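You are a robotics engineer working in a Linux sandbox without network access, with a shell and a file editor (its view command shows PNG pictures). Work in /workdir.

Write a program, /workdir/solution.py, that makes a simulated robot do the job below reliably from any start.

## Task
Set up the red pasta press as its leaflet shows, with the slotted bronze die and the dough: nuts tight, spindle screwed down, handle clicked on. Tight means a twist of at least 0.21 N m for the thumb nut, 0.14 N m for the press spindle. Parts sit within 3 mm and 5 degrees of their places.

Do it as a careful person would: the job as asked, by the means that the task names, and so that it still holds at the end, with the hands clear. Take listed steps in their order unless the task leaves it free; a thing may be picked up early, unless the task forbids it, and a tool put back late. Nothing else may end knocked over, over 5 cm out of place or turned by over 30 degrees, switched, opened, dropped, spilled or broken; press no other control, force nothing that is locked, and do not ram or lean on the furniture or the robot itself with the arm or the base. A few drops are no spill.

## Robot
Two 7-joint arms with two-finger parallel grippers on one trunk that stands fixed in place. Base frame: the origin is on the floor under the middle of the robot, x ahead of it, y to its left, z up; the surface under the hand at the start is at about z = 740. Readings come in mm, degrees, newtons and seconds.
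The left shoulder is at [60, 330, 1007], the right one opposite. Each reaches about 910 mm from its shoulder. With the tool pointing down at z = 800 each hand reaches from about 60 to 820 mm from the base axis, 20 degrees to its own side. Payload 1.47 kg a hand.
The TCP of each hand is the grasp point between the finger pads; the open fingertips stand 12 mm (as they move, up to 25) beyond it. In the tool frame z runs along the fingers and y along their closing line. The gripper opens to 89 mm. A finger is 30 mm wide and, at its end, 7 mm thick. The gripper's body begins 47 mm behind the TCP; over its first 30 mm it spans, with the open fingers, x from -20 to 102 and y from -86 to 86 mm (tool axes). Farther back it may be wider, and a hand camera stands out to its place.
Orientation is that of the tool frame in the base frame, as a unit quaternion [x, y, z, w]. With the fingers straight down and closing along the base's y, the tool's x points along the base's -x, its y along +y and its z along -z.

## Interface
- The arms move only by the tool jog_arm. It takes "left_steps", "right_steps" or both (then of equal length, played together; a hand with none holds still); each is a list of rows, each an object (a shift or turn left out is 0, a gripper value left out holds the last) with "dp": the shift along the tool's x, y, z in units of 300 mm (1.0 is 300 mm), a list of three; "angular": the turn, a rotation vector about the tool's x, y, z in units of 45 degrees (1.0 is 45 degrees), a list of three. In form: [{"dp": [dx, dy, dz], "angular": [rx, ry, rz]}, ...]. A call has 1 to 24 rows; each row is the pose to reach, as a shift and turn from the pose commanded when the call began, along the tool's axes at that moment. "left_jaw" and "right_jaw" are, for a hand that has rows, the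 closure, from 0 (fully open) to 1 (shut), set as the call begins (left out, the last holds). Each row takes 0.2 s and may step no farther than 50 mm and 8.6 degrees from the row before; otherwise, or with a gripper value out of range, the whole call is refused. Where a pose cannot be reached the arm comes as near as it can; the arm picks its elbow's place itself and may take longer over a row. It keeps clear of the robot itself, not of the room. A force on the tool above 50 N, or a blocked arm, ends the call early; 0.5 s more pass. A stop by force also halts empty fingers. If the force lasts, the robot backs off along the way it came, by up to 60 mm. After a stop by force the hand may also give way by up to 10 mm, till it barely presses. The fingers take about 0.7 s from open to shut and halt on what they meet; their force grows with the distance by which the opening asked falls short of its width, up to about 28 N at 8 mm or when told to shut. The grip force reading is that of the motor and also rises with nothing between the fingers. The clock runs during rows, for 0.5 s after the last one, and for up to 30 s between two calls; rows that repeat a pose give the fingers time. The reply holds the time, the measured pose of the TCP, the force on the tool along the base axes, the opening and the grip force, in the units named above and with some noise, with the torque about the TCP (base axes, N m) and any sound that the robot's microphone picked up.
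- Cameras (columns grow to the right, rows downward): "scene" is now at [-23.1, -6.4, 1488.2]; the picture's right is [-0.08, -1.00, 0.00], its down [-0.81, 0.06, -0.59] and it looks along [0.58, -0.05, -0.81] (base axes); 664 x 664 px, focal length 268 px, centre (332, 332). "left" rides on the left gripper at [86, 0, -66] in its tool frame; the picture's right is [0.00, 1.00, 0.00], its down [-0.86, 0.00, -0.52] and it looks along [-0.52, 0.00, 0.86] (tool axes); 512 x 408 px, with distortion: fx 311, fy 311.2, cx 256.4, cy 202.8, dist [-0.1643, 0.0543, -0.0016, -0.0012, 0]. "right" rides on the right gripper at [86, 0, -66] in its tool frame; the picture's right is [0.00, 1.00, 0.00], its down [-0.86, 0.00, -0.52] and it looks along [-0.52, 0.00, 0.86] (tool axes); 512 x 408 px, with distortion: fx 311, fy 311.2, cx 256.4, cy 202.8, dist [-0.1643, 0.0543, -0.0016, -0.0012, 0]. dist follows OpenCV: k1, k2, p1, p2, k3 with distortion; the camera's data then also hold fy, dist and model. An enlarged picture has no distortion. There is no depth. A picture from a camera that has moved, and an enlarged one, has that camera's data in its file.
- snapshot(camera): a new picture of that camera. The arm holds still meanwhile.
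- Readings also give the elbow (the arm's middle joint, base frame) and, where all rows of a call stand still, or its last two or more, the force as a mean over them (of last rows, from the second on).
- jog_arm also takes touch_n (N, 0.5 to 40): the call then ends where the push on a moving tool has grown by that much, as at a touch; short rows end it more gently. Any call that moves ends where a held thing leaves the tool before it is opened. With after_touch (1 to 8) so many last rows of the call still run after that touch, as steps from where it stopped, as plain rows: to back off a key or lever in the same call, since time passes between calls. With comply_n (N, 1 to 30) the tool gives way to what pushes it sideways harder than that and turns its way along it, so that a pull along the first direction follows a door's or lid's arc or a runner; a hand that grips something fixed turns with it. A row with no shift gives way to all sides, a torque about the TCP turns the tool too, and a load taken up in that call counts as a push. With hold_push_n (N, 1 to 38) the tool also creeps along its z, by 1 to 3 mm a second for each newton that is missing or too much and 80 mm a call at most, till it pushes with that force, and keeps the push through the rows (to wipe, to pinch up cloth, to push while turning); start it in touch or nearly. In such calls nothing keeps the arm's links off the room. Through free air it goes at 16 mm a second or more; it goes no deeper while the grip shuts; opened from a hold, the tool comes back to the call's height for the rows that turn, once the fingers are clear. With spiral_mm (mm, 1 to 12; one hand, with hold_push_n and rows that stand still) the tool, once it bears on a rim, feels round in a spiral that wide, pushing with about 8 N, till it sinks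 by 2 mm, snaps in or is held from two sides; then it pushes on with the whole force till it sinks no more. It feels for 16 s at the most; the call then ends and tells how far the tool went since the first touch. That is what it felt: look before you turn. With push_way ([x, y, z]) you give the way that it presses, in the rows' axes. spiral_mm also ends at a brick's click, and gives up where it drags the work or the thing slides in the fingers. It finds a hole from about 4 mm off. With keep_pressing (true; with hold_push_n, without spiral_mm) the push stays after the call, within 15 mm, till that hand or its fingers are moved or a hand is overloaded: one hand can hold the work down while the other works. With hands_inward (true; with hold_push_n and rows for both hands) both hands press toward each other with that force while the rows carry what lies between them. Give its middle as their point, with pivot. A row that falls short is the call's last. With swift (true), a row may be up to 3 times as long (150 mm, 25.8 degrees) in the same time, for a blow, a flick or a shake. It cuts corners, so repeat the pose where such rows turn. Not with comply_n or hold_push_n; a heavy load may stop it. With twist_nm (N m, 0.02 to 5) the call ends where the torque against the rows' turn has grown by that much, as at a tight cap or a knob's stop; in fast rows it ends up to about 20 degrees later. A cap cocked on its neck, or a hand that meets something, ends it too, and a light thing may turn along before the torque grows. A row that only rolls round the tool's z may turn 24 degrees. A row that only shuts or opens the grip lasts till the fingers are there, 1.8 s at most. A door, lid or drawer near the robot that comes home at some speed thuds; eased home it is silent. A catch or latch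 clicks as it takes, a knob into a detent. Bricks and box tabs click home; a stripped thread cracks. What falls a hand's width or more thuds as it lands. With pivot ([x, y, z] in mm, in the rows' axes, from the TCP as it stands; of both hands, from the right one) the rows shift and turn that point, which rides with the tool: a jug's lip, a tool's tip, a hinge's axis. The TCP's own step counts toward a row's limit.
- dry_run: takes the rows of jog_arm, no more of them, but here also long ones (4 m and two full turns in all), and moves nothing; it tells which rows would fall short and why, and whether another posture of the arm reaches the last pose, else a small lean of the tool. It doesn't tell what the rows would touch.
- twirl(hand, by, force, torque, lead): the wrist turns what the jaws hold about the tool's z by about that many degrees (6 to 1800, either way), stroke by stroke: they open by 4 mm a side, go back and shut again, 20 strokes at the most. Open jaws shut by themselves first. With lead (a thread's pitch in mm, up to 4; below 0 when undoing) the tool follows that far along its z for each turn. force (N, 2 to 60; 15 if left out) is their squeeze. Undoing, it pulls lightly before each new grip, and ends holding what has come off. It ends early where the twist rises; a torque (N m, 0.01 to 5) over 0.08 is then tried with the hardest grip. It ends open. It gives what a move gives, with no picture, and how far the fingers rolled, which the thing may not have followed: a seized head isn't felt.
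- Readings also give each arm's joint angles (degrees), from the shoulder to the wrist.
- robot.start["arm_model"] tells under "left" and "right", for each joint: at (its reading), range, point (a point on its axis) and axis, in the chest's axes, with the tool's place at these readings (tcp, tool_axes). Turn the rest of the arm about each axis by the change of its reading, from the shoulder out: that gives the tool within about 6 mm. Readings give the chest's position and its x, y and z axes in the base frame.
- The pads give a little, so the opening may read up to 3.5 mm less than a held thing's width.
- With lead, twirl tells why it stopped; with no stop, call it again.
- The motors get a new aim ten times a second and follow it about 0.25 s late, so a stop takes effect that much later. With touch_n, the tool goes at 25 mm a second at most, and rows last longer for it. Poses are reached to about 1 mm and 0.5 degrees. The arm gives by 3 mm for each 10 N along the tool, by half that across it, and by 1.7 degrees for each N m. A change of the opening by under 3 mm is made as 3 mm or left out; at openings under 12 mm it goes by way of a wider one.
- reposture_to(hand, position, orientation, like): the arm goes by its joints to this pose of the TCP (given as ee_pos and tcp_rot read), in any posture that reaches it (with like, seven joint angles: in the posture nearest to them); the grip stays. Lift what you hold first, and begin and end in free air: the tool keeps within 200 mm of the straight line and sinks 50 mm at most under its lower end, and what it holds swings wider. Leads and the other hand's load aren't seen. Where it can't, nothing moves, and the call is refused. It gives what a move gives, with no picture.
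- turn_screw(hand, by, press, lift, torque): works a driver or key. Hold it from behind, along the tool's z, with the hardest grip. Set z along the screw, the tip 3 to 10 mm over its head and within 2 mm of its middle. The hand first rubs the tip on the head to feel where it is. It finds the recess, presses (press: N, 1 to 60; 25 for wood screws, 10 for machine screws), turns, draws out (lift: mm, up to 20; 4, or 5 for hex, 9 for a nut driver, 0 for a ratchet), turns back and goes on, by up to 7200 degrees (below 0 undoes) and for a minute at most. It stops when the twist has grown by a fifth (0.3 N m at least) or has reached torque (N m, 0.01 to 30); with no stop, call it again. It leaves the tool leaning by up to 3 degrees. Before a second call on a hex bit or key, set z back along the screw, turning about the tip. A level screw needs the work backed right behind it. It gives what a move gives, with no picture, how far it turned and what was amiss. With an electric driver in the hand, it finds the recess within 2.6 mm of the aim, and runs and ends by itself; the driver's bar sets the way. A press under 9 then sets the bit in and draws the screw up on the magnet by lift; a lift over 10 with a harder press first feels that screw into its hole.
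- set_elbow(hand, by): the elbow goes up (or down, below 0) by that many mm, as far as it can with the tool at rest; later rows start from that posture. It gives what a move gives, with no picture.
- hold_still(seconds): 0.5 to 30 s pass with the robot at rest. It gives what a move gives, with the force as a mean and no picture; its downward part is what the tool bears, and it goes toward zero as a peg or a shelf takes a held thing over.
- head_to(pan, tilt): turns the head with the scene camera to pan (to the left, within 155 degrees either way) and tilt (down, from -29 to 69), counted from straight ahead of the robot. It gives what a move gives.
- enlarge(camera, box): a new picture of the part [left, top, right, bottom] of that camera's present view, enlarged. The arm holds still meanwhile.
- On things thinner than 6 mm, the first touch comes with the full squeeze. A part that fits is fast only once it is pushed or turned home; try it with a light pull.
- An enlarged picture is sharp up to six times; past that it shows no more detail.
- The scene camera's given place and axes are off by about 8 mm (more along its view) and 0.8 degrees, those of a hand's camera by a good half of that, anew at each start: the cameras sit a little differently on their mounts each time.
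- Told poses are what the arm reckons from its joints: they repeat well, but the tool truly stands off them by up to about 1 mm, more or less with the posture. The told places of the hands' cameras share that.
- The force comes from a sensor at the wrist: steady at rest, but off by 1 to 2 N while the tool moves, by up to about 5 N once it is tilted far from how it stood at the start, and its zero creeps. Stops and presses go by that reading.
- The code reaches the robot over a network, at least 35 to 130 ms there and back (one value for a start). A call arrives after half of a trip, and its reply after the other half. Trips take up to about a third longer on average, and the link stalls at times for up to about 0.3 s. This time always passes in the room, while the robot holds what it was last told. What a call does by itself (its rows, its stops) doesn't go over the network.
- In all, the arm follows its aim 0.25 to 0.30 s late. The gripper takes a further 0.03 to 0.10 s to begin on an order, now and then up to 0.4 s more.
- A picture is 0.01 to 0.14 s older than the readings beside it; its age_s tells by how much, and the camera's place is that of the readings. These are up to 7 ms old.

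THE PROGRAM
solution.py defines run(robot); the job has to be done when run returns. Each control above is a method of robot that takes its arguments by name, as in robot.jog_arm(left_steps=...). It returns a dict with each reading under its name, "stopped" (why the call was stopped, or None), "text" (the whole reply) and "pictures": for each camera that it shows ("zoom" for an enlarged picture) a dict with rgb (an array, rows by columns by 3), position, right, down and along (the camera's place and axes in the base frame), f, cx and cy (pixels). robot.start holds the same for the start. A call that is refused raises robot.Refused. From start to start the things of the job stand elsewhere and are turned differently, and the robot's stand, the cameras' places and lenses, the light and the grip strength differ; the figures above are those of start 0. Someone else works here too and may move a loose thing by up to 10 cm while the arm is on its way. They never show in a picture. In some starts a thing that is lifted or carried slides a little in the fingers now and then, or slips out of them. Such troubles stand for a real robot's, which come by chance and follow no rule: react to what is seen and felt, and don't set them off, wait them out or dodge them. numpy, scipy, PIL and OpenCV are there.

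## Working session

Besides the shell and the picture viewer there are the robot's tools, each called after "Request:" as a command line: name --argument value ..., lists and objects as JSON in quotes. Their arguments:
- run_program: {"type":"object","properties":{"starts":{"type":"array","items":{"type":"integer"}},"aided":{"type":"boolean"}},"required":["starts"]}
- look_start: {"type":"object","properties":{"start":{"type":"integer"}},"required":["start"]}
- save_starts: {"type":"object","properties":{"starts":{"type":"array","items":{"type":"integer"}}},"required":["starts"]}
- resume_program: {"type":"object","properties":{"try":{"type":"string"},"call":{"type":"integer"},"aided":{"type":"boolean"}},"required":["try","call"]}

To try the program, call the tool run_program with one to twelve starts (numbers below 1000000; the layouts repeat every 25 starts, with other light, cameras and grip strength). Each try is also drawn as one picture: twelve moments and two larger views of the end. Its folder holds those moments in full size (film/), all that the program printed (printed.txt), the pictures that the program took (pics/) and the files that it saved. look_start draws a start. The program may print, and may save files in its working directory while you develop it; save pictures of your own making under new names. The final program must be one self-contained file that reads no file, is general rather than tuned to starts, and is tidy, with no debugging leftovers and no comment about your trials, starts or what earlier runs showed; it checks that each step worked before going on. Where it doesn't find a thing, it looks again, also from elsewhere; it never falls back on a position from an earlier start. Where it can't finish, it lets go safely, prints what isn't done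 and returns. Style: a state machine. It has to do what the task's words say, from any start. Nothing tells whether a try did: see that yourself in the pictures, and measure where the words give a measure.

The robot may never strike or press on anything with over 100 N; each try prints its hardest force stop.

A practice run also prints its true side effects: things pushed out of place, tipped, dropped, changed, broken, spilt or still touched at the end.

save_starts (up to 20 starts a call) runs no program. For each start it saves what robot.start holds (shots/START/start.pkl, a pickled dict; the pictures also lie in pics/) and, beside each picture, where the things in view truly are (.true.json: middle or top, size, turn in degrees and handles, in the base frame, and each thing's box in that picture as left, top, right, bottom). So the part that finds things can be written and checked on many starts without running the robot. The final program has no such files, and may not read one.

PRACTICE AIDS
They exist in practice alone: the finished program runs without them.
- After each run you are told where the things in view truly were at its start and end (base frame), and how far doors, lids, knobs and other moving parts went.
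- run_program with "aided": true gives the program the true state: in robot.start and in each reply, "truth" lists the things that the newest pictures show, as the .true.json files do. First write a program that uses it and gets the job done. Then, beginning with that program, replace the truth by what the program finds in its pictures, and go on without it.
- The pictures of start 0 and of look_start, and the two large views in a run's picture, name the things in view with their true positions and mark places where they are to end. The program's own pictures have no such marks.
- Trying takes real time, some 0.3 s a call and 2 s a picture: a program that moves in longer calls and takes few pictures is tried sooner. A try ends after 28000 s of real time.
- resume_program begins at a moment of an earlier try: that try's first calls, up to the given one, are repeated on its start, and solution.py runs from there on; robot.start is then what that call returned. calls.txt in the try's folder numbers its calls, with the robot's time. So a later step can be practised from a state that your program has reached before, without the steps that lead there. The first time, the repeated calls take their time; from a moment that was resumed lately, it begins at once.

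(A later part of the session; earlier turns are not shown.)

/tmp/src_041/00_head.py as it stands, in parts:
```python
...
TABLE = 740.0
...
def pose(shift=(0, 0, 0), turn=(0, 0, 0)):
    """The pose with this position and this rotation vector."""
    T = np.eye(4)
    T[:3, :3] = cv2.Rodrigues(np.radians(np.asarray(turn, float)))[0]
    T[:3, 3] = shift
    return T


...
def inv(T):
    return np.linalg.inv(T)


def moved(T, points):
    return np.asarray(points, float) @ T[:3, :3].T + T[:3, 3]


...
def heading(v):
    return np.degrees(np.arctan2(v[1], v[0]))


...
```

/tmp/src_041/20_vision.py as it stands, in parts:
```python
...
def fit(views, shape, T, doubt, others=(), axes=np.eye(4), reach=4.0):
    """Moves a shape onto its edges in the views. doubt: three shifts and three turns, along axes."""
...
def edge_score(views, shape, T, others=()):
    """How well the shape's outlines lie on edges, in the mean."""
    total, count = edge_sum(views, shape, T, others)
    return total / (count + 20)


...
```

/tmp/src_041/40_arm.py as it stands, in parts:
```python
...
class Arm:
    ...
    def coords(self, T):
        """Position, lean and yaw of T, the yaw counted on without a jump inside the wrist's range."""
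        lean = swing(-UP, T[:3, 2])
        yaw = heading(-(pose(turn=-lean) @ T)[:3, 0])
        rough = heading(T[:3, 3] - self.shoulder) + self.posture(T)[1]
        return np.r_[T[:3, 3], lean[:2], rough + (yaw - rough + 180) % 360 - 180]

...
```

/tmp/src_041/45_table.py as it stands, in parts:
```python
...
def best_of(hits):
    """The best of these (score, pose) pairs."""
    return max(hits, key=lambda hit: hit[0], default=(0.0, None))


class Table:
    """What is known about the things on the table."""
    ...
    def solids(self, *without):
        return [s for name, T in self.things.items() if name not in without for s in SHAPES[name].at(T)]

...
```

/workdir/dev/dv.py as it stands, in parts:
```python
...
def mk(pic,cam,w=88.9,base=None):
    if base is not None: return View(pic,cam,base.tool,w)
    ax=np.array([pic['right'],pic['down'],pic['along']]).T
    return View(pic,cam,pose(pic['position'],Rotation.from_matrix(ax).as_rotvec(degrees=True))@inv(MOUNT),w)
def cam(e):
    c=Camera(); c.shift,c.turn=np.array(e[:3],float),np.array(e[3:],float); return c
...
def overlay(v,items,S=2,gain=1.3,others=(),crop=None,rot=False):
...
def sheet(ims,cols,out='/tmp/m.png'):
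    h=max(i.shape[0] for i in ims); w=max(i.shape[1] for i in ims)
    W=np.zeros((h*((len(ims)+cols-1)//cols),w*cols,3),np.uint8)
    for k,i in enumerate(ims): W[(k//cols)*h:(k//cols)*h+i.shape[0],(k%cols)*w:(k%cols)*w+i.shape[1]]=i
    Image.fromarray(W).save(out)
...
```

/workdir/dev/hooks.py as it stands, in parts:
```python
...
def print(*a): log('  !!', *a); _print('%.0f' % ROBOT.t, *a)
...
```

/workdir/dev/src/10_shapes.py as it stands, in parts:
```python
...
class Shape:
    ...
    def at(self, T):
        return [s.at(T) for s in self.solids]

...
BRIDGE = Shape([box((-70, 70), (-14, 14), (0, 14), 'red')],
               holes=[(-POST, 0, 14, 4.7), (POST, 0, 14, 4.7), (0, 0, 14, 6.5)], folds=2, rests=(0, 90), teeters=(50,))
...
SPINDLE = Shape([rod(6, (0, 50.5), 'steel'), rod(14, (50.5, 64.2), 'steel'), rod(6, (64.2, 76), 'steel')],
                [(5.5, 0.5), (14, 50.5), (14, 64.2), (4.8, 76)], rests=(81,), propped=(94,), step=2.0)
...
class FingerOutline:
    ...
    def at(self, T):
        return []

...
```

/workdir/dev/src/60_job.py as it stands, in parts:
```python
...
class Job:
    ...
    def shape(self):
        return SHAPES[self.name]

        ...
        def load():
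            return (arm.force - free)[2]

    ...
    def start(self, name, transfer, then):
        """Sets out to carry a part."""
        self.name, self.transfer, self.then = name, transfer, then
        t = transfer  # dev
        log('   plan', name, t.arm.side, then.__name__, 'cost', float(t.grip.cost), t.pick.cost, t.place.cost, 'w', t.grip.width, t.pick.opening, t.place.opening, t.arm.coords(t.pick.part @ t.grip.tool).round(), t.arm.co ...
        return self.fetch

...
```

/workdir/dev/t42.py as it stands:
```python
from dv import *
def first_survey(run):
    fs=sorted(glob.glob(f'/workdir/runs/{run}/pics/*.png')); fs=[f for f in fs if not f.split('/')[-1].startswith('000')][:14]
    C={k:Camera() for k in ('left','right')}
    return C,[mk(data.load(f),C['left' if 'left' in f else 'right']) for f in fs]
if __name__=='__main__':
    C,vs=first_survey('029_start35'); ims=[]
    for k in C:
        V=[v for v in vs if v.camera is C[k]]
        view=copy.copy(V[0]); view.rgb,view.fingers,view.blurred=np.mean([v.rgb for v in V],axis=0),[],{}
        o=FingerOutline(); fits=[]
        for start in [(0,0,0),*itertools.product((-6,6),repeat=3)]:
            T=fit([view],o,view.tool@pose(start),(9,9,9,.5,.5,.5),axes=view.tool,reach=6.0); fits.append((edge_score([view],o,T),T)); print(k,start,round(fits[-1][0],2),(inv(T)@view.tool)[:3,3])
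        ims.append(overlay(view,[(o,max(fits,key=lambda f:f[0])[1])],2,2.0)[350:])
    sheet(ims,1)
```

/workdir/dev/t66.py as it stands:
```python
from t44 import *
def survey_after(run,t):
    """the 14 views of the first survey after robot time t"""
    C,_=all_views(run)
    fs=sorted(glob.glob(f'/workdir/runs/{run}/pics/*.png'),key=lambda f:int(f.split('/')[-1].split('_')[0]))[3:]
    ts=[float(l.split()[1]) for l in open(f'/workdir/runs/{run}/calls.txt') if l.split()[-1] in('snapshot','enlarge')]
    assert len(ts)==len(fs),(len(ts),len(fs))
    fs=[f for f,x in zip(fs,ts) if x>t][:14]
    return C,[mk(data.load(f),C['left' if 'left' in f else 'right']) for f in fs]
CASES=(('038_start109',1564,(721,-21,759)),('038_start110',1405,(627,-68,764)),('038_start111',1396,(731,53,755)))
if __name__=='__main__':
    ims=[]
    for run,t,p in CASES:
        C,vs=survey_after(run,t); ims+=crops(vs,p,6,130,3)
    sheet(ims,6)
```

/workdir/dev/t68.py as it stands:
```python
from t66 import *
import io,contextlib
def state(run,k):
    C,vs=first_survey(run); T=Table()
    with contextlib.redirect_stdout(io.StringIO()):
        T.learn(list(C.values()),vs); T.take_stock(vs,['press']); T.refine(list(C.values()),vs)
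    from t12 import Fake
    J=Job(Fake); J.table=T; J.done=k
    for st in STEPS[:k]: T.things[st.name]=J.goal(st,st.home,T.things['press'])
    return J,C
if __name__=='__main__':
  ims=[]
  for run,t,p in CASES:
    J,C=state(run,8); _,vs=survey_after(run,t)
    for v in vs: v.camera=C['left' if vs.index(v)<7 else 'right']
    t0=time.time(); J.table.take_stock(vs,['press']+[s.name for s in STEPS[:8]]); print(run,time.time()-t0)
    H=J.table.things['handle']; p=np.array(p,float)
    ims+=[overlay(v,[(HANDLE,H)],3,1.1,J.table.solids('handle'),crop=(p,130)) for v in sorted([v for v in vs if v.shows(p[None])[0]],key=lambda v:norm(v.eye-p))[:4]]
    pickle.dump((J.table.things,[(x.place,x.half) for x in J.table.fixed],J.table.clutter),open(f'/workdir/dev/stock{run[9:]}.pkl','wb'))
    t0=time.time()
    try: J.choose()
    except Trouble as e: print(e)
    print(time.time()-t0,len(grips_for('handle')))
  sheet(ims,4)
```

View /tmp/m.png

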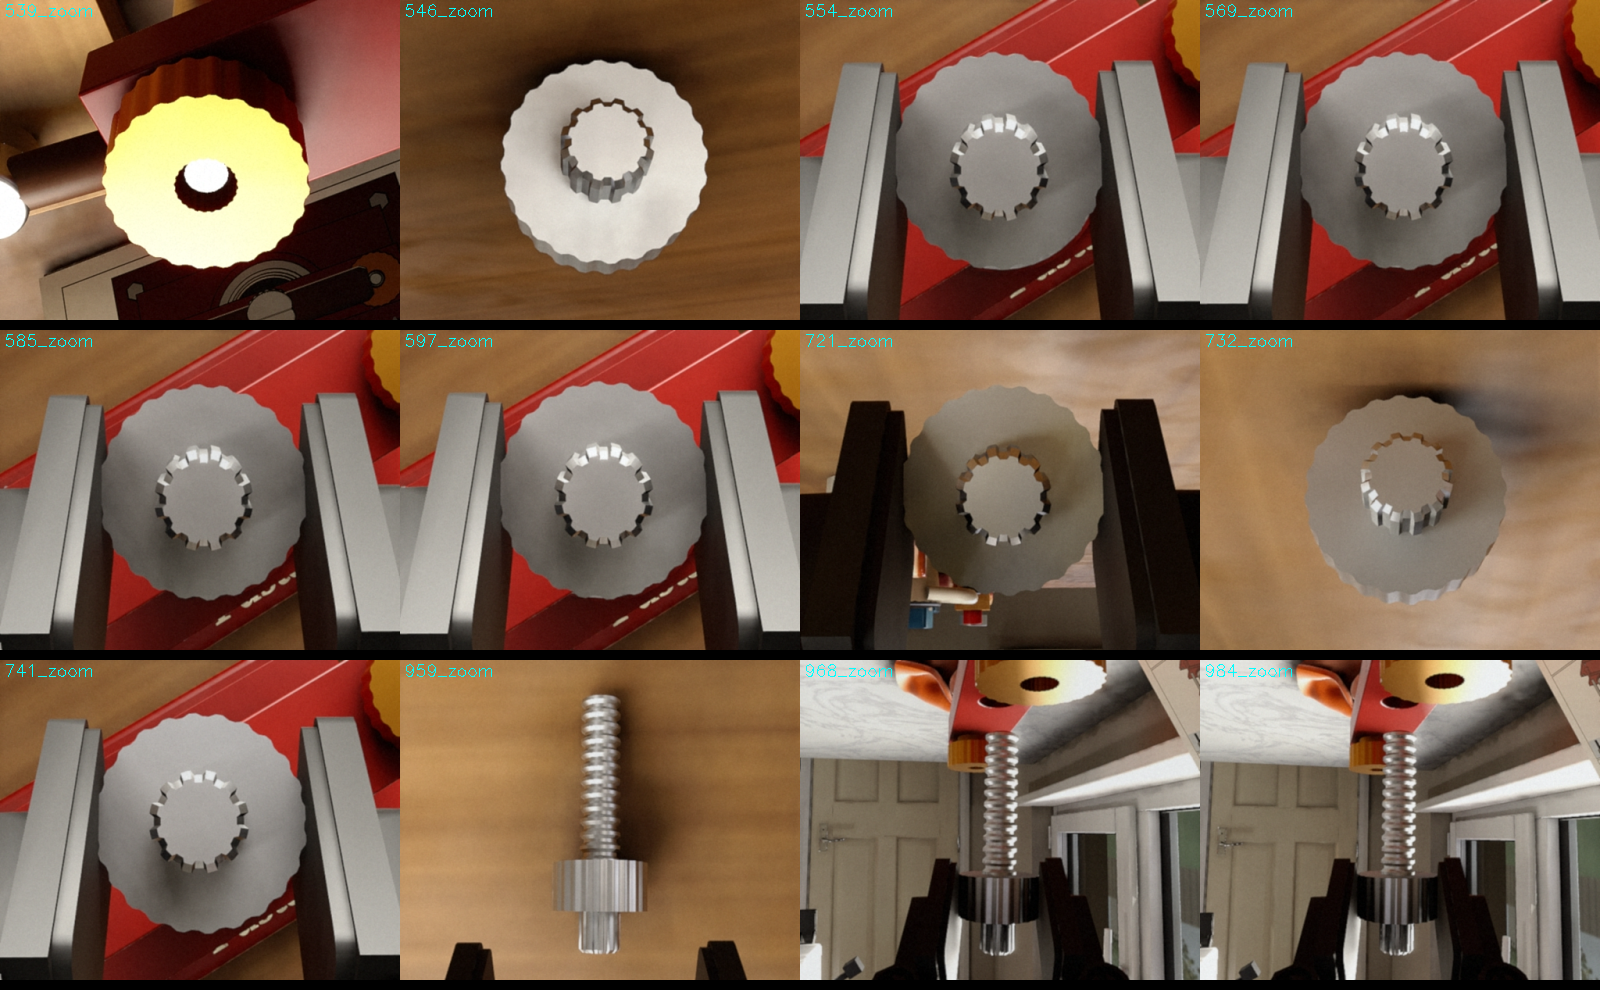

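```bash
cd /workdir/dev; export OMP_NUM_THREADS=1; sed -n 1,25p t44.py; cat > t89.py <<'E'
from t68 import *
run='043_start16'
J,C=state(run,7); T=J.table
print('press',T.things['press'][:3,3],heading(T.things['press'][:,0]),[np.r_[c.shift,c.turn] for c in C.values()])
pickle.dump((T.things,[(c.shift,c.turn,c.cast) for c in C.values()]),open('/tmp/s16.pkl','wb'))
fs=sorted(glob.glob(f'/workdir/runs/{run}/pics/*.png'),key=lambda f:int(f.split('/')[-1].split('_')[0]))
for a,b in zip(fs,fs[1:]):
    n=int(b.split('/')[-1].split('_')[0])
    if 'zoom' in b and n>=539:
        side='left' if 'left' in a else 'right'; v=mk(data.load(a),C[side]); print(n,side,J.arms[side=='right'].coords(v.tool).round(1))
E
python3 t89.py
```

```text
from t42 import *
def all_views(run):
    C,vs=first_survey(run); T=Table(); 
    for c in C.values(): calibrate_by_fingers(c,[v for v in vs if v.camera is c])
    calibrate_by_features(list(C.values()),vs)
    top = np.mgrid[330:600:15, -120:220:15, TABLE:TABLE + 1].reshape(3, -1).T
    for camera in C.values():
        camera.cast = np.median(np.vstack([sample(view.tones(), view.project(top))[view.shows(top)] for view in vs if view.camera is camera]), axis=0)
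    fs=[f for f in sorted(glob.glob(f'/workdir/runs/{run}/pics/*.png'),key=lambda f:int(f.split('/')[-1].split('_')[0])) if not f.split('/')[-1].startswith('000')]
    surveys=[]; cur=[]
    for k,f in enumerate(fs):
        if 'zoom' in f or (k+1<len(fs) and 'zoom' in fs[k+1]): continue
        cur.append(f)
        if len(cur)==14: surveys.append(cur); cur=[]
    return C,[[mk(data.load(f),C['left' if 'left' in f else 'right']) for f in s] for s in surveys]
def crops(vs,p,n=5,h=110,S=5):
    p=np.array([p],float); vs=sorted([v for v in vs if v.shows(p)[0]],key=lambda v:norm(v.eye-p[0]))[:n]
    return [overlay(v,[],S,1.1,crop=(p[0],h)) for v in vs]
if __name__=='__main__':
    C,S=all_views('029_start27'); print(len(S))
    sheet(crops(S[0],(590,261,755),6,130)+crops(S[2],(371,-43,755),6,130)+crops(S[0],(432,214,754),6,130,2)+crops(S[-1],(465,121,754),6,130,2),6)
press [640.45  41.46 740.  ] 90.15649249353923 [array([ 7.57, -1.15, -8.56, -0.1 ,  0.37,  0.33]), array([-2.15,  3.71,  3.88, -0.04,  0.25, -0.22])]
539 right [ 641.2  -17.5 1003.9   -0.4   -0.3  335.5]
546 left [401.6  19.  805.2  15.5  32.3 154.5]
554 left [ 629.5   48.4 1009.5  -22.1  -39.1  150.3]
569 left [ 628.5   48.3 1009.8  -22.2  -39.1  150. ]
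585 left [ 627.3   48.9 1009.   -22.2  -39.3  149.9]
597 left [ 629.    47.7 1010.4  -22.2  -38.9  150. ]
612 left [ 628.2   47.3 1009.3  -22.3  -39.1  150. ]
626 left [ 629.8   49.  1008.8  -22.2  -39.1  149.8]
642 left [ 627.1   48.7 1009.6  -21.7  -38.9  150.2]
658 left [ 630.7   46.8 1009.3  -21.7  -38.4  150. ]
673 left [ 626.9   47.5 1008.7  -21.3  -38.   150. ]
688 left [ 629.9   49.4 1008.3  -21.3  -37.4  150.3]
704 left [ 627.6   50.7 1008.2  -21.6  -37.4  150.1]
721 left [450.4 -26.8 793.5  38.2   0.2  90.3]
732 left [450.1 -54.4 806.   36.   -0.3  90. ]
741 left [ 629.1   48.  1009.2  -22.3  -39.2  150. ]
756 left [ 628.1   47.4 1008.4  -22.4  -38.3  149.2]
771 left [ 628.1   48.  1007.7  -22.1  -37.3  149.3]
786 left [ 630.5   46.6 1008.2  -21.8  -37.1  149.2]
802 left [ 628.5   46.  1008.   -21.5  -36.9  149.5]
817 left [ 630.9   48.4 1008.6  -21.8  -37.   149.4]
833 left [ 628.5   48.  1008.7  -21.4  -36.9  149.5]
853 left [ 632.8   46.5 1012.2  -21.   -35.6  149.7]
867 left [ 628.3   46.3 1011.5  -21.2  -35.8  149.4]
882 left [ 633.    47.9 1011.6  -20.9  -35.1  149.6]
898 left [ 629.9   48.4 1011.7  -20.4  -34.9  149.4]
959 left [477.9  -3.6 814.   -0.2  25.9  -0.7]
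968 left [ 637.9   57.3 1009.3  -54.3   -9.8  280.6]
984 left [ 637.6   55.9 1009.2  -53.4   -9.2  281. ]
997 left [ 637.6   54.  1009.6  -53.5   -9.   281.1]
1012 left [ 637.5   57.6 1009.3  -54.4   -9.3  280.8]
1027 left [ 638.9   56.7 1009.8  -55.    -9.4  280.4]
1041 left [ 636.    57.5 1008.8  -55.6   -9.9  280.4]
1057 left [ 638.1   53.9 1008.9  -55.1  -10.   280.3]
1072 left [ 637.2   59.9 1009.   -55.9  -10.1  280.2]
1088 left [ 638.8   56.3 1009.3  -56.6  -10.5  280.6]
1103 left [ 635.6   58.  1008.9  -57.4  -10.7  280.1]
1119 left [ 635.9   55.8 1009.5  -56.4  -10.4  280.1]
1138 left [406.3  10.1 798.3   0.1 -22.6 180. ]
1151 right [419.3  10.3 814.2   0.1   3.9 179.9]
1159 right [424.9  -4.7 795.   -3.3   1.9 239.8]
1171 left [408.3 -36.8 807.   31.2 -17.7  60.3]
1180 left [ 630.    47.9 1008.   -22.3  -38.9  150.1]
1191 left [ 629.    47.9 1008.1  -21.6  -38.1  150. ]
1205 left [ 626.6   48.6 1007.8  -21.2  -38.1  149.9]
1220 left [ 629.5   47.4 1008.8  -21.7  -38.2  150. ]
1235 left [ 628.6   47.1 1009.1  -21.8  -38.   149.9]
1250 left [ 629.1   48.9 1012.5  -21.2  -37.4  150.3]
1266 left [ 626.7   49.5 1012.9  -21.1  -36.8  150. ]
1281 left [ 630.8   47.3 1012.6  -21.1  -36.9  150.2]
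1296 left [ 626.2   47.6 1012.3  -21.1  -36.5  150.2]
1310 left [ 630.8   48.7 1013.   -21.2  -36.9  150. ]
1325 left [ 628.3   49.6 1012.   -21.2  -36.4  150. ]
1341 left [449.6 -17.6 794.7  34.   19.7 120.1]
1353 left [459.6 -34.4 801.3  31.5  17.8 120. ]
1361 left [ 629.2   47.2 1009.1  -22.2  -39.1  150.2]
1376 left [ 629.3   47.5 1008.8  -22.6  -38.7  149.9]
1391 left [ 627.9   49.5 1009.9  -22.4  -38.7  149.7]
1407 left [ 629.7   48.  1008.8  -22.1  -38.4  149.7]
1422 left [ 628.3   47.4 1009.2  -21.9  -38.2  150. ]
1436 left [ 629.    49.3 1008.5  -22.3  -38.4  150.2]
1452 left [ 626.9   48.4 1012.8  -21.   -37.1  150.1]
1466 left [ 631.7   45.8 1012.8  -20.8  -36.5  150.5]
1480 left [ 627.    47.3 1012.6  -20.3  -36.   150.2]
1483 left [ 630.2   47.9 1016.9  -20.3  -35.   150.4]
1499 left [ 629.    47.4 1016.9  -19.9  -34.4  149.9]
1502 left [ 630.7   47.4 1020.6  -19.   -32.7  150.4]
1517 left [ 629.9   47.1 1020.4  -18.9  -32.2  150.2]
1532 left [ 629.3   47.4 1020.   -18.9  -32.2  149.9]
1548 left [ 631.    47.4 1020.4  -18.1  -31.2  150.2]
1563 left [ 630.    46.1 1020.2  -18.5  -31.3  149.8]
1579 left [ 631.8   48.2 1020.1  -18.   -31.5  150. ]
1593 left [ 627.8   47.7 1020.3  -17.9  -30.5  149.7]
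1608 left [ 631.8   45.7 1019.1  -17.9  -30.7  149.6]
1622 left [ 628.5   46.2 1019.8  -17.6  -30.8  150. ]
1637 left [ 633.2   47.  1021.5  -17.9  -30.4  150.1]
1652 left [ 631.2   48.7 1020.1  -17.9  -30.8  150. ]
1655 left [ 635.2   45.2 1025.4  -14.1  -24.3  150.5]
1705 left [ 640.    39.1 1026.7   -1.2   -6.5  150. ]
```

```bash
cd /workdir/runs; for r in 03[89]_* 04[01]_*; do echo $r $(awk '/seat spindle/{f=1} /fasten spindle|recover/{f=0} f&&/   seat/{n++} END{print n}' $r/log.txt) $(grep "plan spindle.*seat" $r/log.txt | tail -1 | cut -d' ' -f6-); done | cut -c1-200; grep -A22 "seat spindle" 041_start134/log.txt | cut -c1-220 | head -40
```

```text
038_start103 1 left seat cost 1.25 4.64 3.0 w 28 44 44 [527.0, -177.0, 771.0, 23.0, -28.0, 39.0] [628.0, 97.0, 997.0, -23.0, -39.0, 150.0]
038_start105 1 left seat cost 1.25 2.56 3.0 w 28 44 44 [435.0, -26.0, 771.0, 31.0, -18.0, 60.0] [627.0, -56.0, 997.0, -15.0, -42.0, 160.0]
038_start109 1 left seat cost 1.25 2.56 3.0 w 28 44 44 [435.0, -26.0, 771.0, 31.0, -18.0, 60.0] [629.0, 46.0, 997.0, -22.0, -39.0, 150.0]
038_start110 1 right seat cost 2.12 2.8 3.0 w 28 44 44 [515.0, 40.0, 773.0, -37.0, -0.0, 254.0] [628.0, 27.0, 999.0, 35.0, -29.0, 230.0]
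038_start111 1 left seat cost 2.12 2.9 3.0 w 28 44 44 [370.0, -1.0, 773.0, 34.0, -15.0, 50.0] [627.0, 48.0, 999.0, -23.0, -39.0, 150.0]
038_start112 1 right seat cost 5.25 7.57 3.67 w 28 35 44 [739.0, -21.0, 776.0, 35.0, -11.0, 236.0] [648.0, 21.0, 993.0, 42.0, 15.0, 110.0]
039_start109 1 right seat cost 1.25 2.56 3.0 w 28 44 44 [435.0, 26.0, 771.0, -31.0, -18.0, 300.0] [632.0, 30.0, 997.0, 35.0, -29.0, 230.0]
039_start110
039_start111 1 left seat cost 2.12 2.9 3.0 w 28 44 44 [370.0, -1.0, 773.0, 34.0, -14.0, 51.0] [626.0, 48.0, 999.0, -23.0, -39.0, 150.0]
039_start125 1 right seat cost 1.25 2.57 3.0 w 28 44 44 [485.0, -57.0, 771.0, -31.0, -19.0, 301.0] [632.0, 30.0, 997.0, 34.0, -29.0, 230.0]
039_start127 1 left seat cost 2.12 4.1 3.0 w 28 44 44 [585.0, 192.0, 773.0, -35.0, 13.0, 232.0] [627.0, 98.0, 999.0, -23.0, -39.0, 150.0]
039_start129
040_start126 1 left seat cost 1.25 2.56 3.0 w 28 44 44 [435.0, -26.0, 771.0, 31.0, -18.0, 60.0] [627.0, 47.0, 997.0, -22.0, -39.0, 150.0]
040_start128 1 left seat cost 1.25 2.64 3.0 w 28 44 44 [527.0, -176.0, 771.0, 23.0, -28.0, 39.0] [629.0, 98.0, 997.0, -23.0, -39.0, 150.0]
040_start130 1 right seat cost 1.25 2.56 3.0 w 28 44 44 [435.0, 26.0, 771.0, -31.0, -18.0, 300.0] [626.0, -64.0, 997.0, 15.0, -42.0, 200.0]
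040_start131 1 right seat cost 1.25 2.56 3.0 w 28 44 44 [435.0, 26.0, 771.0, -31.0, -18.0, 300.0] [631.0, 29.0, 997.0, 35.0, -29.0, 230.0]
040_start132 2 right seat cost 1.25 2.45 3.0 w 28 44 44 [459.0, -227.0, 771.0, -5.0, 36.0, 188.0] [628.0, -65.0, 997.0, 15.0, -42.0, 200.0]
040_start133 1 left seat cost 1.25 2.56 3.0 w 28 44 44 [435.0, -26.0, 771.0, 31.0, -18.0, 60.0] [628.0, 47.0, 997.0, -22.0, -39.0, 150.0]
041_start132 1 right seat cost 1.25 2.45 3.0 w 28 44 44 [459.0, -227.0, 771.0, -5.0, 36.0, 188.0] [628.0, -65.0, 997.0, 15.0, -42.0, 200.0]
041_start134 1 left seat cost 1.25 2.55 3.0 w 28 44 44 [448.0, -29.0, 771.0, 34.0, -13.0, 69.0] [627.0, 47.0, 997.0, -22.0, -39.0, 150.0]
041_start135 1 right seat cost 1.25 2.56 3.0 w 28 44 44 [435.0, 26.0, 771.0, -31.0, -18.0, 300.0] [630.0, 29.0, 997.0, 35.0, -29.0, 230.0]
041_start136 1 left seat cost 2.12 2.9 3.0 w 28 44 44 [369.0, -2.0, 773.0, 34.0, -15.0, 49.0] [626.0, 48.0, 999.0, -22.0, -39.0, 150.0]
041_start137 1 right seat cost 1.25 2.7 3.0 w 28 44 44 [529.0, 160.0, 771.0, 0.0, -36.0, 360.0] [631.0, 29.0, 997.0, 35.0, -29.0, 230.0]
041_start154 2 left seat cost 1.25 2.43 3.0 w 28 44 44 [476.0, -15.0, 771.0, 18.0, 31.0, 150.0] [676.0, -7.0, 997.0, -8.0, -44.0, 170.0]
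1055.7 seat spindle  [call 477]
   carry 38 25.0
   in hand 0.39 0.39 [-0.21, 0.2, -0.0] [0.01, 1.05, 0.01] w 27.5 [0.5, 3.6, -3.1]
   seat (0, 0) [-0.47, 0.17]
   touch -1.68 [0.1, -0.5, -2.0]
   stroke 89.82 False 184.32 [0.6, 3.1, -5.1] [-0.48, -0.26, -0.31] -> [2.8, -4.7, -4.0] [-0.16, 0.03, 0.28] 
   pull -1.73 [3.2, -8.8, -5.3]
   pull -1.73 [2.8, -8.6, -7.9]
1087.8 fasten spindle  [call 494]
1087.8 screw spindle  [call 494]
   screw left 0.0 0.0 300 [639.0, 41.0, 982.0, -0.0, -0.0, 300.0]
   untwist left [-138.0, 30.0, 126.7, 103.7, -23.9, 94.6, -9.6]
   grasp 0.53 w 27.9 28.3 [2.4, 0.8, -0.3]
   stroke 299.56 False 186.0 [2.4, 0.8, -0.3] [-0.03, -0.07, 0.02] -> [4.9, -2.2, 0.3] [-0.01, -0.02, 0.03] 
   stroke 300.34 False 182.67 [0.1, 0.7, -0.2] [-0.1, -0.04, -0.01] -> [1.2, -2.6, -0.1] [-0.03, -0.01, 0.03] 
   stroke 299.36 False 179.33 [-1.6, 0.0, -0.5] [-0.08, -0.02, 0.0] -> [0.5, -2.0, -0.4] [-0.3, 0.02, 0.0] 
   stroke 300.23 False 176.01 [2.0, 1.5, -0.4] [-0.06, -0.09, 0.03] -> [1.7, -2.5, 0.3] [-0.05, -0.04, 0.03] 
   stroke 147.34 True 172.67 [1.3, 0.4, 2.0] [-0.12, 0.05, 0.01] -> [0.9, 0.8, -0.1] [-0.06, -0.01, -0.24] 
   tighten 3.0 0.01 [0.25] 
1255.8 check spindle  [call 558]
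   check 0.38 [0.46, -0.99, 0.0] 0.0
1255.8 choose spindle  [call 560]
   plan handle right seat cost 0.75 1.28 1.21 w 26 42 42 [720.0, -118.0, 797.0, 15.0, 0.0, 271.0] [640.0, 34.0, 1008.0, 15.0, 0.0, 270.0]
```

```bash
cd /workdir/dev; export OMP_NUM_THREADS=1; cat > t90.py <<'E'
from t68 import *
from t12 import Fake
run='043_start16'
things,cs=pickle.load(open('/tmp/s16.pkl','rb')); C={}
for k,(s,t,c) in zip(('left','right'),cs): C[k]=cam(np.r_[s,t]); C[k].cast=c
T=Table(); T.things=things
fs=sorted(glob.glob(f'/workdir/runs/{run}/pics/*.png'),key=lambda f:int(f.split('/')[-1].split('_')[0]))
ims=[]
for a,b in zip(fs,fs[1:]):
    n=int(b.split('/')[-1].split('_')[0])
    if 'zoom' in b and n in (554,968,984,997,1012,1180,1655):
        v=mk(data.load(a),C['left'],27.5); vs=[v,mk(data.load(b),C['left'],27.5,base=v)]
        o=T.solids('spindle','bridge'); S0=pose((640,40,TABLE+201))
        sc,S=best_of((edge_score(vs[1:],SPINDLE,X,o),X) for X in (fit(vs,SPINDLE,fit(vs,SPINDLE,pose(d)@S0,(3,3,3,4,4,4),o,v.tool,6.0),(3,3,3,4,4,4),o,v.tool,3.0) for d in itertools.product((-3,3),(-3,3),(-3,3))))
        B=fit(vs,BRIDGE,things['bridge'],(2,2,0,0,0,0),o+SPINDLE.at(S))
        print(n,round(sc,2),'tip',S[:3,3],'axis',S[:3,2].round(3),'collar in tool',moved(inv(v.tool)@S,(0,0,57)),'bridge',B[:3,3],round(edge_score(vs,BRIDGE,B,o+SPINDLE.at(S)),2))
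        if n in (554,968,1655): ims+=[overlay(x,[(SPINDLE,S),(BRIDGE,B)],1,1.2,o) for x in vs]
sheet(ims[0::2]+ims[1::2],3)
E
python3 t90.py; python3 - <<'E'
L=[l.split() for l in open('/workdir/runs/043_start16/calls.txt') if l[0].isdigit()]
t=[float(l[1]) for l in L]; out=[]
for i in range(495,1560):
    d=t[i]-t[i-1]
    out.append('|' if L[i][-1]=='snapshot' else '\n' if L[i][-1]=='enlarge' else '%.1f '%d)
print(''.join(out)[:4500])
E
```

```text
554 0.34 tip [641.99  41.92 938.12] axis [-0.   -0.01  1.  ] collar in tool [-0.19 -0.18 20.17] bridge [641.18  42.51 915.  ] 0.24
968 0.28 tip [643.3   34.36 941.07] axis [-0.04  0.09  0.99] collar in tool [-0.76 -0.17 21.29] bridge [640.57  39.02 915.  ] 0.23
984 0.27 tip [641.64  33.95 940.56] axis [-0.02  0.08  1.  ] collar in tool [-0.9  -0.13 21.38] bridge [640.5   39.18 915.  ] 0.23
997 0.24 tip [639.42  36.97 940.01] axis [ 0.03 -0.05  1.  ] collar in tool [-1.41 -0.02 23.6 ] bridge [640.29  39.36 915.  ] 0.23
1012 0.28 tip [641.49  31.16 941.83] axis [-0.01  0.11  0.99] collar in tool [-2.96 -0.15 23.08] bridge [640.38  39.25 915.  ] 0.21
1180 0.39 tip [643.06  40.34 938.96] axis [-0.01  0.01  1.  ] collar in tool [ 1.66 -0.2  18.58] bridge [641.26  42.55 915.  ] 0.24
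1655 0.33 tip [642.57  42.65 939.1 ] axis [-0.01 -0.02  1.  ] collar in tool [-7.2  -0.35 29.4 ] bridge [641.42  42.69 915.  ] 0.19

1.5 3.0 2.0 1.8 4.6 2.6 |
1.9 1.1 1.2 1.8 1.2 1.2 1.2 1.6 4.4 1.2 1.2 1.6 4.2 |
1.8 1.2 1.2 1.6 1.2 1.2 1.1 1.7 4.4 1.2 1.2 1.6 4.0 |
1.8 1.2 1.2 1.6 1.6 4.4 1.2 1.2 1.6 4.0 |
1.8 1.2 1.2 1.8 1.2 1.2 1.2 1.5 4.4 1.2 1.2 1.6 4.2 |
1.8 1.2 1.2 1.6 1.2 1.6 4.4 1.2 1.2 1.5 4.0 |
1.7 1.2 1.2 1.6 1.2 1.1 1.2 1.7 4.4 1.1 1.2 1.2 1.6 4.2 |
1.8 1.2 1.2 1.8 1.2 1.2 1.2 1.5 4.4 1.2 1.2 1.6 4.0 |
1.8 1.2 1.2 1.8 1.2 1.2 1.2 2.6 4.4 1.2 1.2 1.6 4.2 |
1.8 1.2 1.2 1.6 1.2 1.2 1.2 1.3 4.6 1.2 1.2 1.6 4.2 |
1.8 1.2 1.2 1.8 1.1 1.2 1.2 1.4 4.3 1.2 1.2 1.6 4.0 |
1.7 1.2 1.2 1.6 1.2 1.6 1.2 4.4 1.2 1.2 1.6 3.9 1.2 5.5 3.4 |
1.7 1.2 3.0 1.6 2.2 5.3 3.0 4.8 2.6 |
1.5 3.0 1.8 1.8 4.6 4.0 |
1.7 1.2 1.2 1.6 1.2 1.2 1.2 2.6 4.4 1.1 1.2 1.6 4.0 |
1.7 1.2 1.2 1.8 1.2 1.2 1.2 2.6 4.4 1.1 1.2 1.6 4.0 |
1.7 1.2 1.2 1.8 1.2 1.2 1.2 1.4 4.4 1.2 1.2 1.6 4.0 |
1.8 1.2 1.2 1.6 1.2 1.2 1.2 2.5 4.4 1.2 1.2 1.6 4.0 |
1.8 1.2 1.2 1.8 1.2 1.2 1.2 1.4 4.4 1.2 1.2 1.6 4.0 |
1.8 1.2 1.2 1.6 1.2 1.2 1.2 2.4 4.4 1.1 1.2 1.2 1.6 4.0 |
2.0 1.2 1.2 1.8 1.1 1.2 1.2 1.7 1.2 1.2 4.4 1.2 1.2 1.2 1.2 1.6 4.0 |
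1.8 1.2 1.2 1.8 1.2 1.2 1.2 1.6 4.4 1.2 1.6 4.0 |
1.8 1.2 1.2 1.8 1.1 1.2 1.2 1.8 1.2 4.3 1.2 1.6 4.0 |
1.8 1.2 1.2 1.6 1.1 1.2 1.2 2.3 4.4 1.2 1.2 1.6 4.0 |
1.9 1.2 1.1 1.8 1.2 1.2 1.2 1.7 4.4 1.2 1.2 1.6 4.2 1.2 4.5 4.6 1.1 1.6 5.4 3.1 3.9 4.6 2.4 1.8 |3.8 |4.0 |2.6 |2.2 |2.4 |4.4 |4.0 4.6 2.4 2.0 |3.8 |4.0 |2.6 |2.5 |2.4 |4.4 |30.7 5.0 4.6 0.8 |
1.5 3.0 1.7 1.8 4.7 4.6 4.6 |
2.0 1.2 1.1 1.9 1.2 1.2 1.2 2.6 3.2 1.2 1.2 1.6 2.2 |
2.0 1.8 1.1 1.2 1.2 2.6 2.8 1.2 1.2 1.6 2.2 |
1.9 1.2 1.2 1.8 1.2 1.2 1.2 1.5 2.9 1.2 1.2 1.6 2.2 |
1.8 1.2 1.2 1.8 1.2 1.2 1.2 1.5 2.8 1.2 1.2 1.6 2.2 |
2.0 1.2 1.2 1.8 1.2 1.2 1.2 2.6 2.8 1.2 1.5 2.2 |
1.9 1.2 1.2 1.6 1.2 1.1 1.2 1.7 1.3 2.8 1.2 1.6 2.2 |
2.1 1.2 1.2 1.7 1.2 1.2 1.2 1.5 2.8 1.2 1.2 1.6 2.2 |
1.8 1.2 1.2 1.8 1.2 1.2 1.2 1.5 1.2 2.8 1.2 1.2 1.6 2.1 |
1.8 1.2 1.2 1.6 1.1 1.2 1.2 1.5 1.2 2.2 1.2 1.6 1.6 |
1.9 1.2 1.8 1.2 1.2 1.2 1.5 1.2 1.2 2.8 1.2 1.2 1.5 2.2 |
1.9 1.2 1.2 1.8 1.1 1.2 1.2 1.6 2.2 1.2 1.2 1.6 1.6 1.2 5.6 4.2 |
2.1 1.2 1.2 3.2 1.7 2.1 8.5 2.3 1.9 5.6 2.1 |
1.5 3.0 1.8 1.8 5.3 3.8 |
2.0 1.2 1.2 3.0 1.6 2.1 5.9 3.2 4.8 3.1 |
1.5 3.0 1.8 1.8 4.6 4.6 |
1.8 1.2 1.2 1.6 2.6 4.4 1.2 1.5 4.0 |
1.6 1.2 1.2 1.8 1.2 1.2 1.2 2.6 4.4 1.2 1.6 4.0 |
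1.8 1.2 1.2 1.6 1.2 1.2 1.2 1.5 4.4 1.2 1.2 1.6 4.0 |
1.7 1.2 1.2 1.8 1.2 1.2 1.2 2.3 4.6 1.1 1.3 1.6 4.0 |
1.8 1.2 1.2 1.8 1.2 1.2 1.2 1.5 4.4 1.2 1.6 4.2 |
1.8 1.2 1.2 1.8 1.2 1.2 1.2 1.5 1.2 4.4 1.2 1.2 1.6 4.0 |
2.0 1.1 1.2 1.8 1.2 1.2 1.2 1.3 4.4 1.2 1.2 1.6 4.0 |
1.8 1.2 1.2 1.6 1.2 1.2 1.2 1.5 4.4 1.2 1.2 1.6 4.0 |
1.8 1.2 1.2 1.5 1.2 1.3 1.2 1.3 4.4 1.2 1.5 4.0 |
1.7 1.2 1.2 1.7 1.3 1.1 1.2 1.5 4.4 1.2 1.2 1.5 4.2 |
1.7 1.2 1.2 1.8 1.6 1.2 4.4 1.1 1.6 4.2 1.2 5.4 2.0 |
1.9 1.2 3.1 1.6 2.2 5.9 3.6 3.8 4.6 2.4 |
1.3 3.0 1.8 1.8 4.6 2.6 |
1.8 1.2 1.2 1.8 1.2 1.2 1.2 1.4 4.4 1.2 1.2 1.6 4.0 |
1.7 1.2 1.2 1.8 1.2 1.2 1.2 1.6 4.3 1.2 1.2 1.6 4.0 |
1.8 1.2 1.2 1.6 1.2 1.2 1.1 1.6 4.4 1.2 1.2 1.6 4.0 |
1.8 1.2 1.2 1.7 1.2 1.2 1.2 2.6 4.4 1.2 1.2 1.8 4.2 |
1.7 1.2 1.2 1.6 1.1 1.2 1.2 1.4 4.3 1.3 1.5 4.0 |
1.7 1.2 1.2 1.6 1.2 1.2 1.2 1.6 4.4 1.2 1.2 1.2 1.6 4.2 |
2.0 1.2 1.2 1.8 1.2 1.2 1.2 1.5 4.4 1.2 1.6 4.3 |
1.8 1.1 1.2 1.8 1.2 1.2 1.2 2.6 4.4 1.2 1.6 4.2 |
2.4 |
1.7 1.2 1.2 1.6 1.2 1.1 1.2 2.4 4.4 1.2 1.2 1.6 4.2 |
2.4 |
1.8 1.2 1.2 1.8 1.2 1.2 1.2 2.6 4.4 1.2 1.1 1.6 4.0 |
1.7 1.2 1.2 1.6 1.2 1.2 1.1 2.4 4.6 1.2 1.2 1.6 4.2 |
1.8 1.3 1.2 1.6 1.2 1.2 1.2 1.6 1.2 4.4 1.2 1.1 1.7 4.2 |
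1.8 1.2 1.1 1.6 1.2 1.2 1.2 2.6 4.4 1.2 1.2 1.6 4.0 |
1.8 1.2 1.2 1.6 1.2 1.2 1.2 2.4 4.4 1.2 1.1 1.6 4.2 |
1.8 1.2 1.2 1.6 1.2 1.1 1.2 2.4 4.4 1.2 1.6 4.0 |
1.8 1.2 1.2 1.6 1.2 1.1 1.2 1.3 4.4 1.2 1.2 1.6 4.0 |
1.8 1.2 1.2 1.8 1.2 1.2 1.2 1.6 4.4 1.2 1.6 4.0 |
2.0 1.2 1.2 1.8 1.2 1.1 
```

View /tmp/m.png

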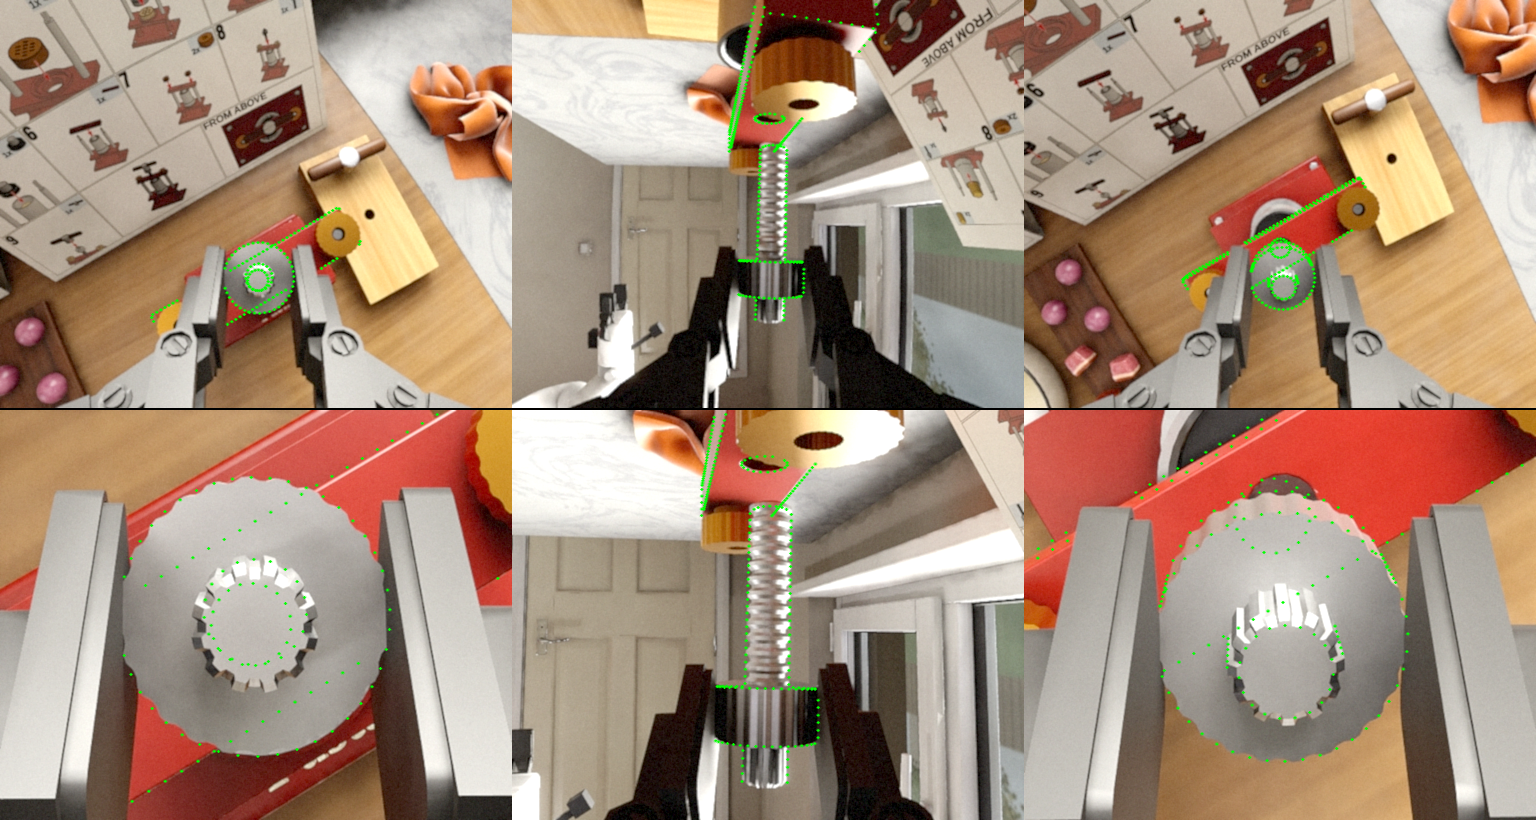

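```bash
cd /workdir/dev; cat > zs.py <<'E'
import sys,glob,numpy as np,cv2
from PIL import Image
W_,H_,cols=int(sys.argv[1]),int(sys.argv[2]),int(sys.argv[3]); ims=[]
for a in sys.argv[4:]:
    run,ns=a.split(':')
    for n in ns.split(','):
        i=np.array(Image.open(glob.glob(f'/workdir/runs/{run}/pics/{int(n):03d}_*.png')[0]).convert('RGB')); s=min(W_/i.shape[1],H_/i.shape[0]); i=cv2.resize(i,None,fx=s,fy=s,interpolation=cv2.INTER_AREA if s<1 else cv2.INTER_CUBIC)
        i=np.clip(255*(i/255*1.2)**.8,0,255).astype(np.uint8)[:H_,:W_]
        W=np.zeros((H_,W_,3),np.uint8); W[:i.shape[0],:i.shape[1]]=i; cv2.putText(W,run[4:]+' '+n,(4,16),0,.55,(0,255,255),1); ims.append(W)
while len(ims)%cols: ims.append(0*ims[0])
Image.fromarray(np.vstack([np.hstack(ims[k:k+cols]) for k in range(0,len(ims),cols)])).save('/tmp/m.png')
E
python3 zs.py 512 408 3 043_start16:195,201,251,259,272,280
```

```text
(no output)
```

View /tmp/m.png

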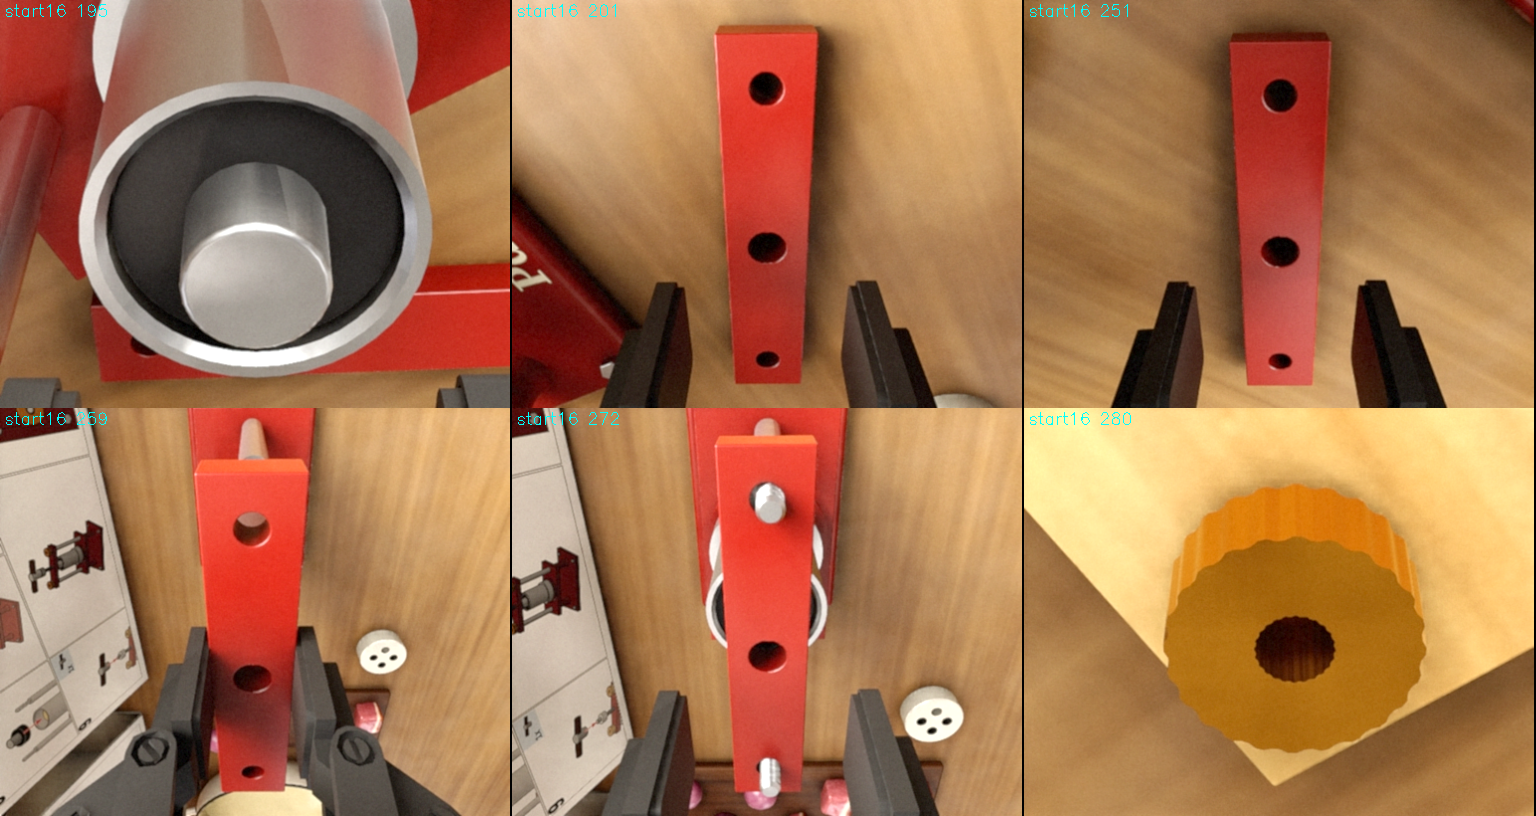

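```bash
cd /workdir; cat > solution.py <<'E'
def run(robot):
    for t in robot.start.get('truth') or []:
        if 'bridge' in t['name']: print(t)
    r = robot.snapshot(camera='left')
    for t in r.get('truth') or []:
        if 'bridge' in t['name']: print(t)
E
grep -n "enlarge" runs/043_start16/calls.txt | sed -n 10,17p
```

```text
140:140 303.3 s enlarge
146:146 316.3 s enlarge
154:154 329.9 s enlarge
166:166 346.4 s enlarge
171:171 355.0 s enlarge
217:217 476.0 s enlarge
225:225 492.2 s enlarge
237:237 509.9 s enlarge
```

Request:
resume_program --try "043_start16" --call 217 --aided true

```text
start 16: the program ran to its end; ended at 476 s after 1 calls; force stops 0; side effects: none; picture: runs/044_start16/film.png
truly, at the start (base frame, mm): slotted bronze die middle [590.0, 202.0, 749.0], turned 114.0 degrees; press barrel middle [677.0, 205.0, 777.0], turned -62.0 degrees; pasta dough middle [434.0, -157.0, 765.0], turned 164.0 degrees; press piston middle [474.0, -66.0, 754.0], turned 156.0 degrees; press bridge middle [519.0, 84.0, 747.0], turned -117.0 degrees; thumb nut middle [572.0, -79.0, 773.0], turned 85.0 degrees; thumb nut middle [567.0, -138.0, 773.0], turned 85.0 degrees; press spindle middle [352.0, 42.0, 752.0], turned -163.0 degrees; press handle middle [709.0, -122.0, 781.0], turned -95.0 degrees; four-hole die middle [495.0, 230.0, 749.0], turned -90.0 degrees; smoked duck chunk middle [499.0, 324.0, 762.0], turned 87.0 degrees; smoked duck chunk middle [573.0, 324.0, 762.0], turned 77.0 degrees; smoked duck chunk middle [536.0, 376.0, 762.0], turned -103.0 degrees; press parts block middle [639.0, -115.0, 758.0], turned -95.0 degrees
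truly, at the end (base frame, mm): press barrel middle [641.0, 40.0, 859.0], turned -102.0 degrees; press piston middle [642.0, 40.0, 896.0], turned 165.0 degrees; press bridge middle [490.0, 105.0, 747.0], turned -146.0 degrees; thumb nut middle [572.0, -79.0, 773.0], turned 85.0 degrees; thumb nut middle [567.0, -138.0, 773.0], turned 85.0 degrees; press spindle middle [352.0, 42.0, 752.0], turned -163.0 degrees; press handle middle [709.0, -122.0, 781.0], turned -95.0 degrees; four-hole die middle [495.0, 230.0, 749.0], turned -90.0 degrees; smoked duck chunk middle [499.0, 324.0, 762.0], turned 87.0 degrees; press parts block middle [639.0, -115.0, 758.0], turned -95.0 degrees; smoked duck chunk middle [536.0, 376.0, 762.0], turned -103.0 degrees; narrow walnut board middle [610.0, 350.0, 745.0], turned -90.0 degrees; pasta press leaflet middle [864.0, 65.0, 873.0], turned -89.0 degrees
{'name': 'press bridge', 'centre': [490.0, 105.0, 747.0], 'size': [140.0, 28.0, 14.0], 'yaw': -146.0, 'tilt': 180, 'foot_top_z': [740.0, 754.0]}
{'name': 'press bridge', 'centre': [490.0, 105.0, 747.0], 'size': [140.0, 28.0, 14.0], 'yaw': -146.0, 'tilt': 180, 'foot_top_z': [740.0, 754.0]}
```

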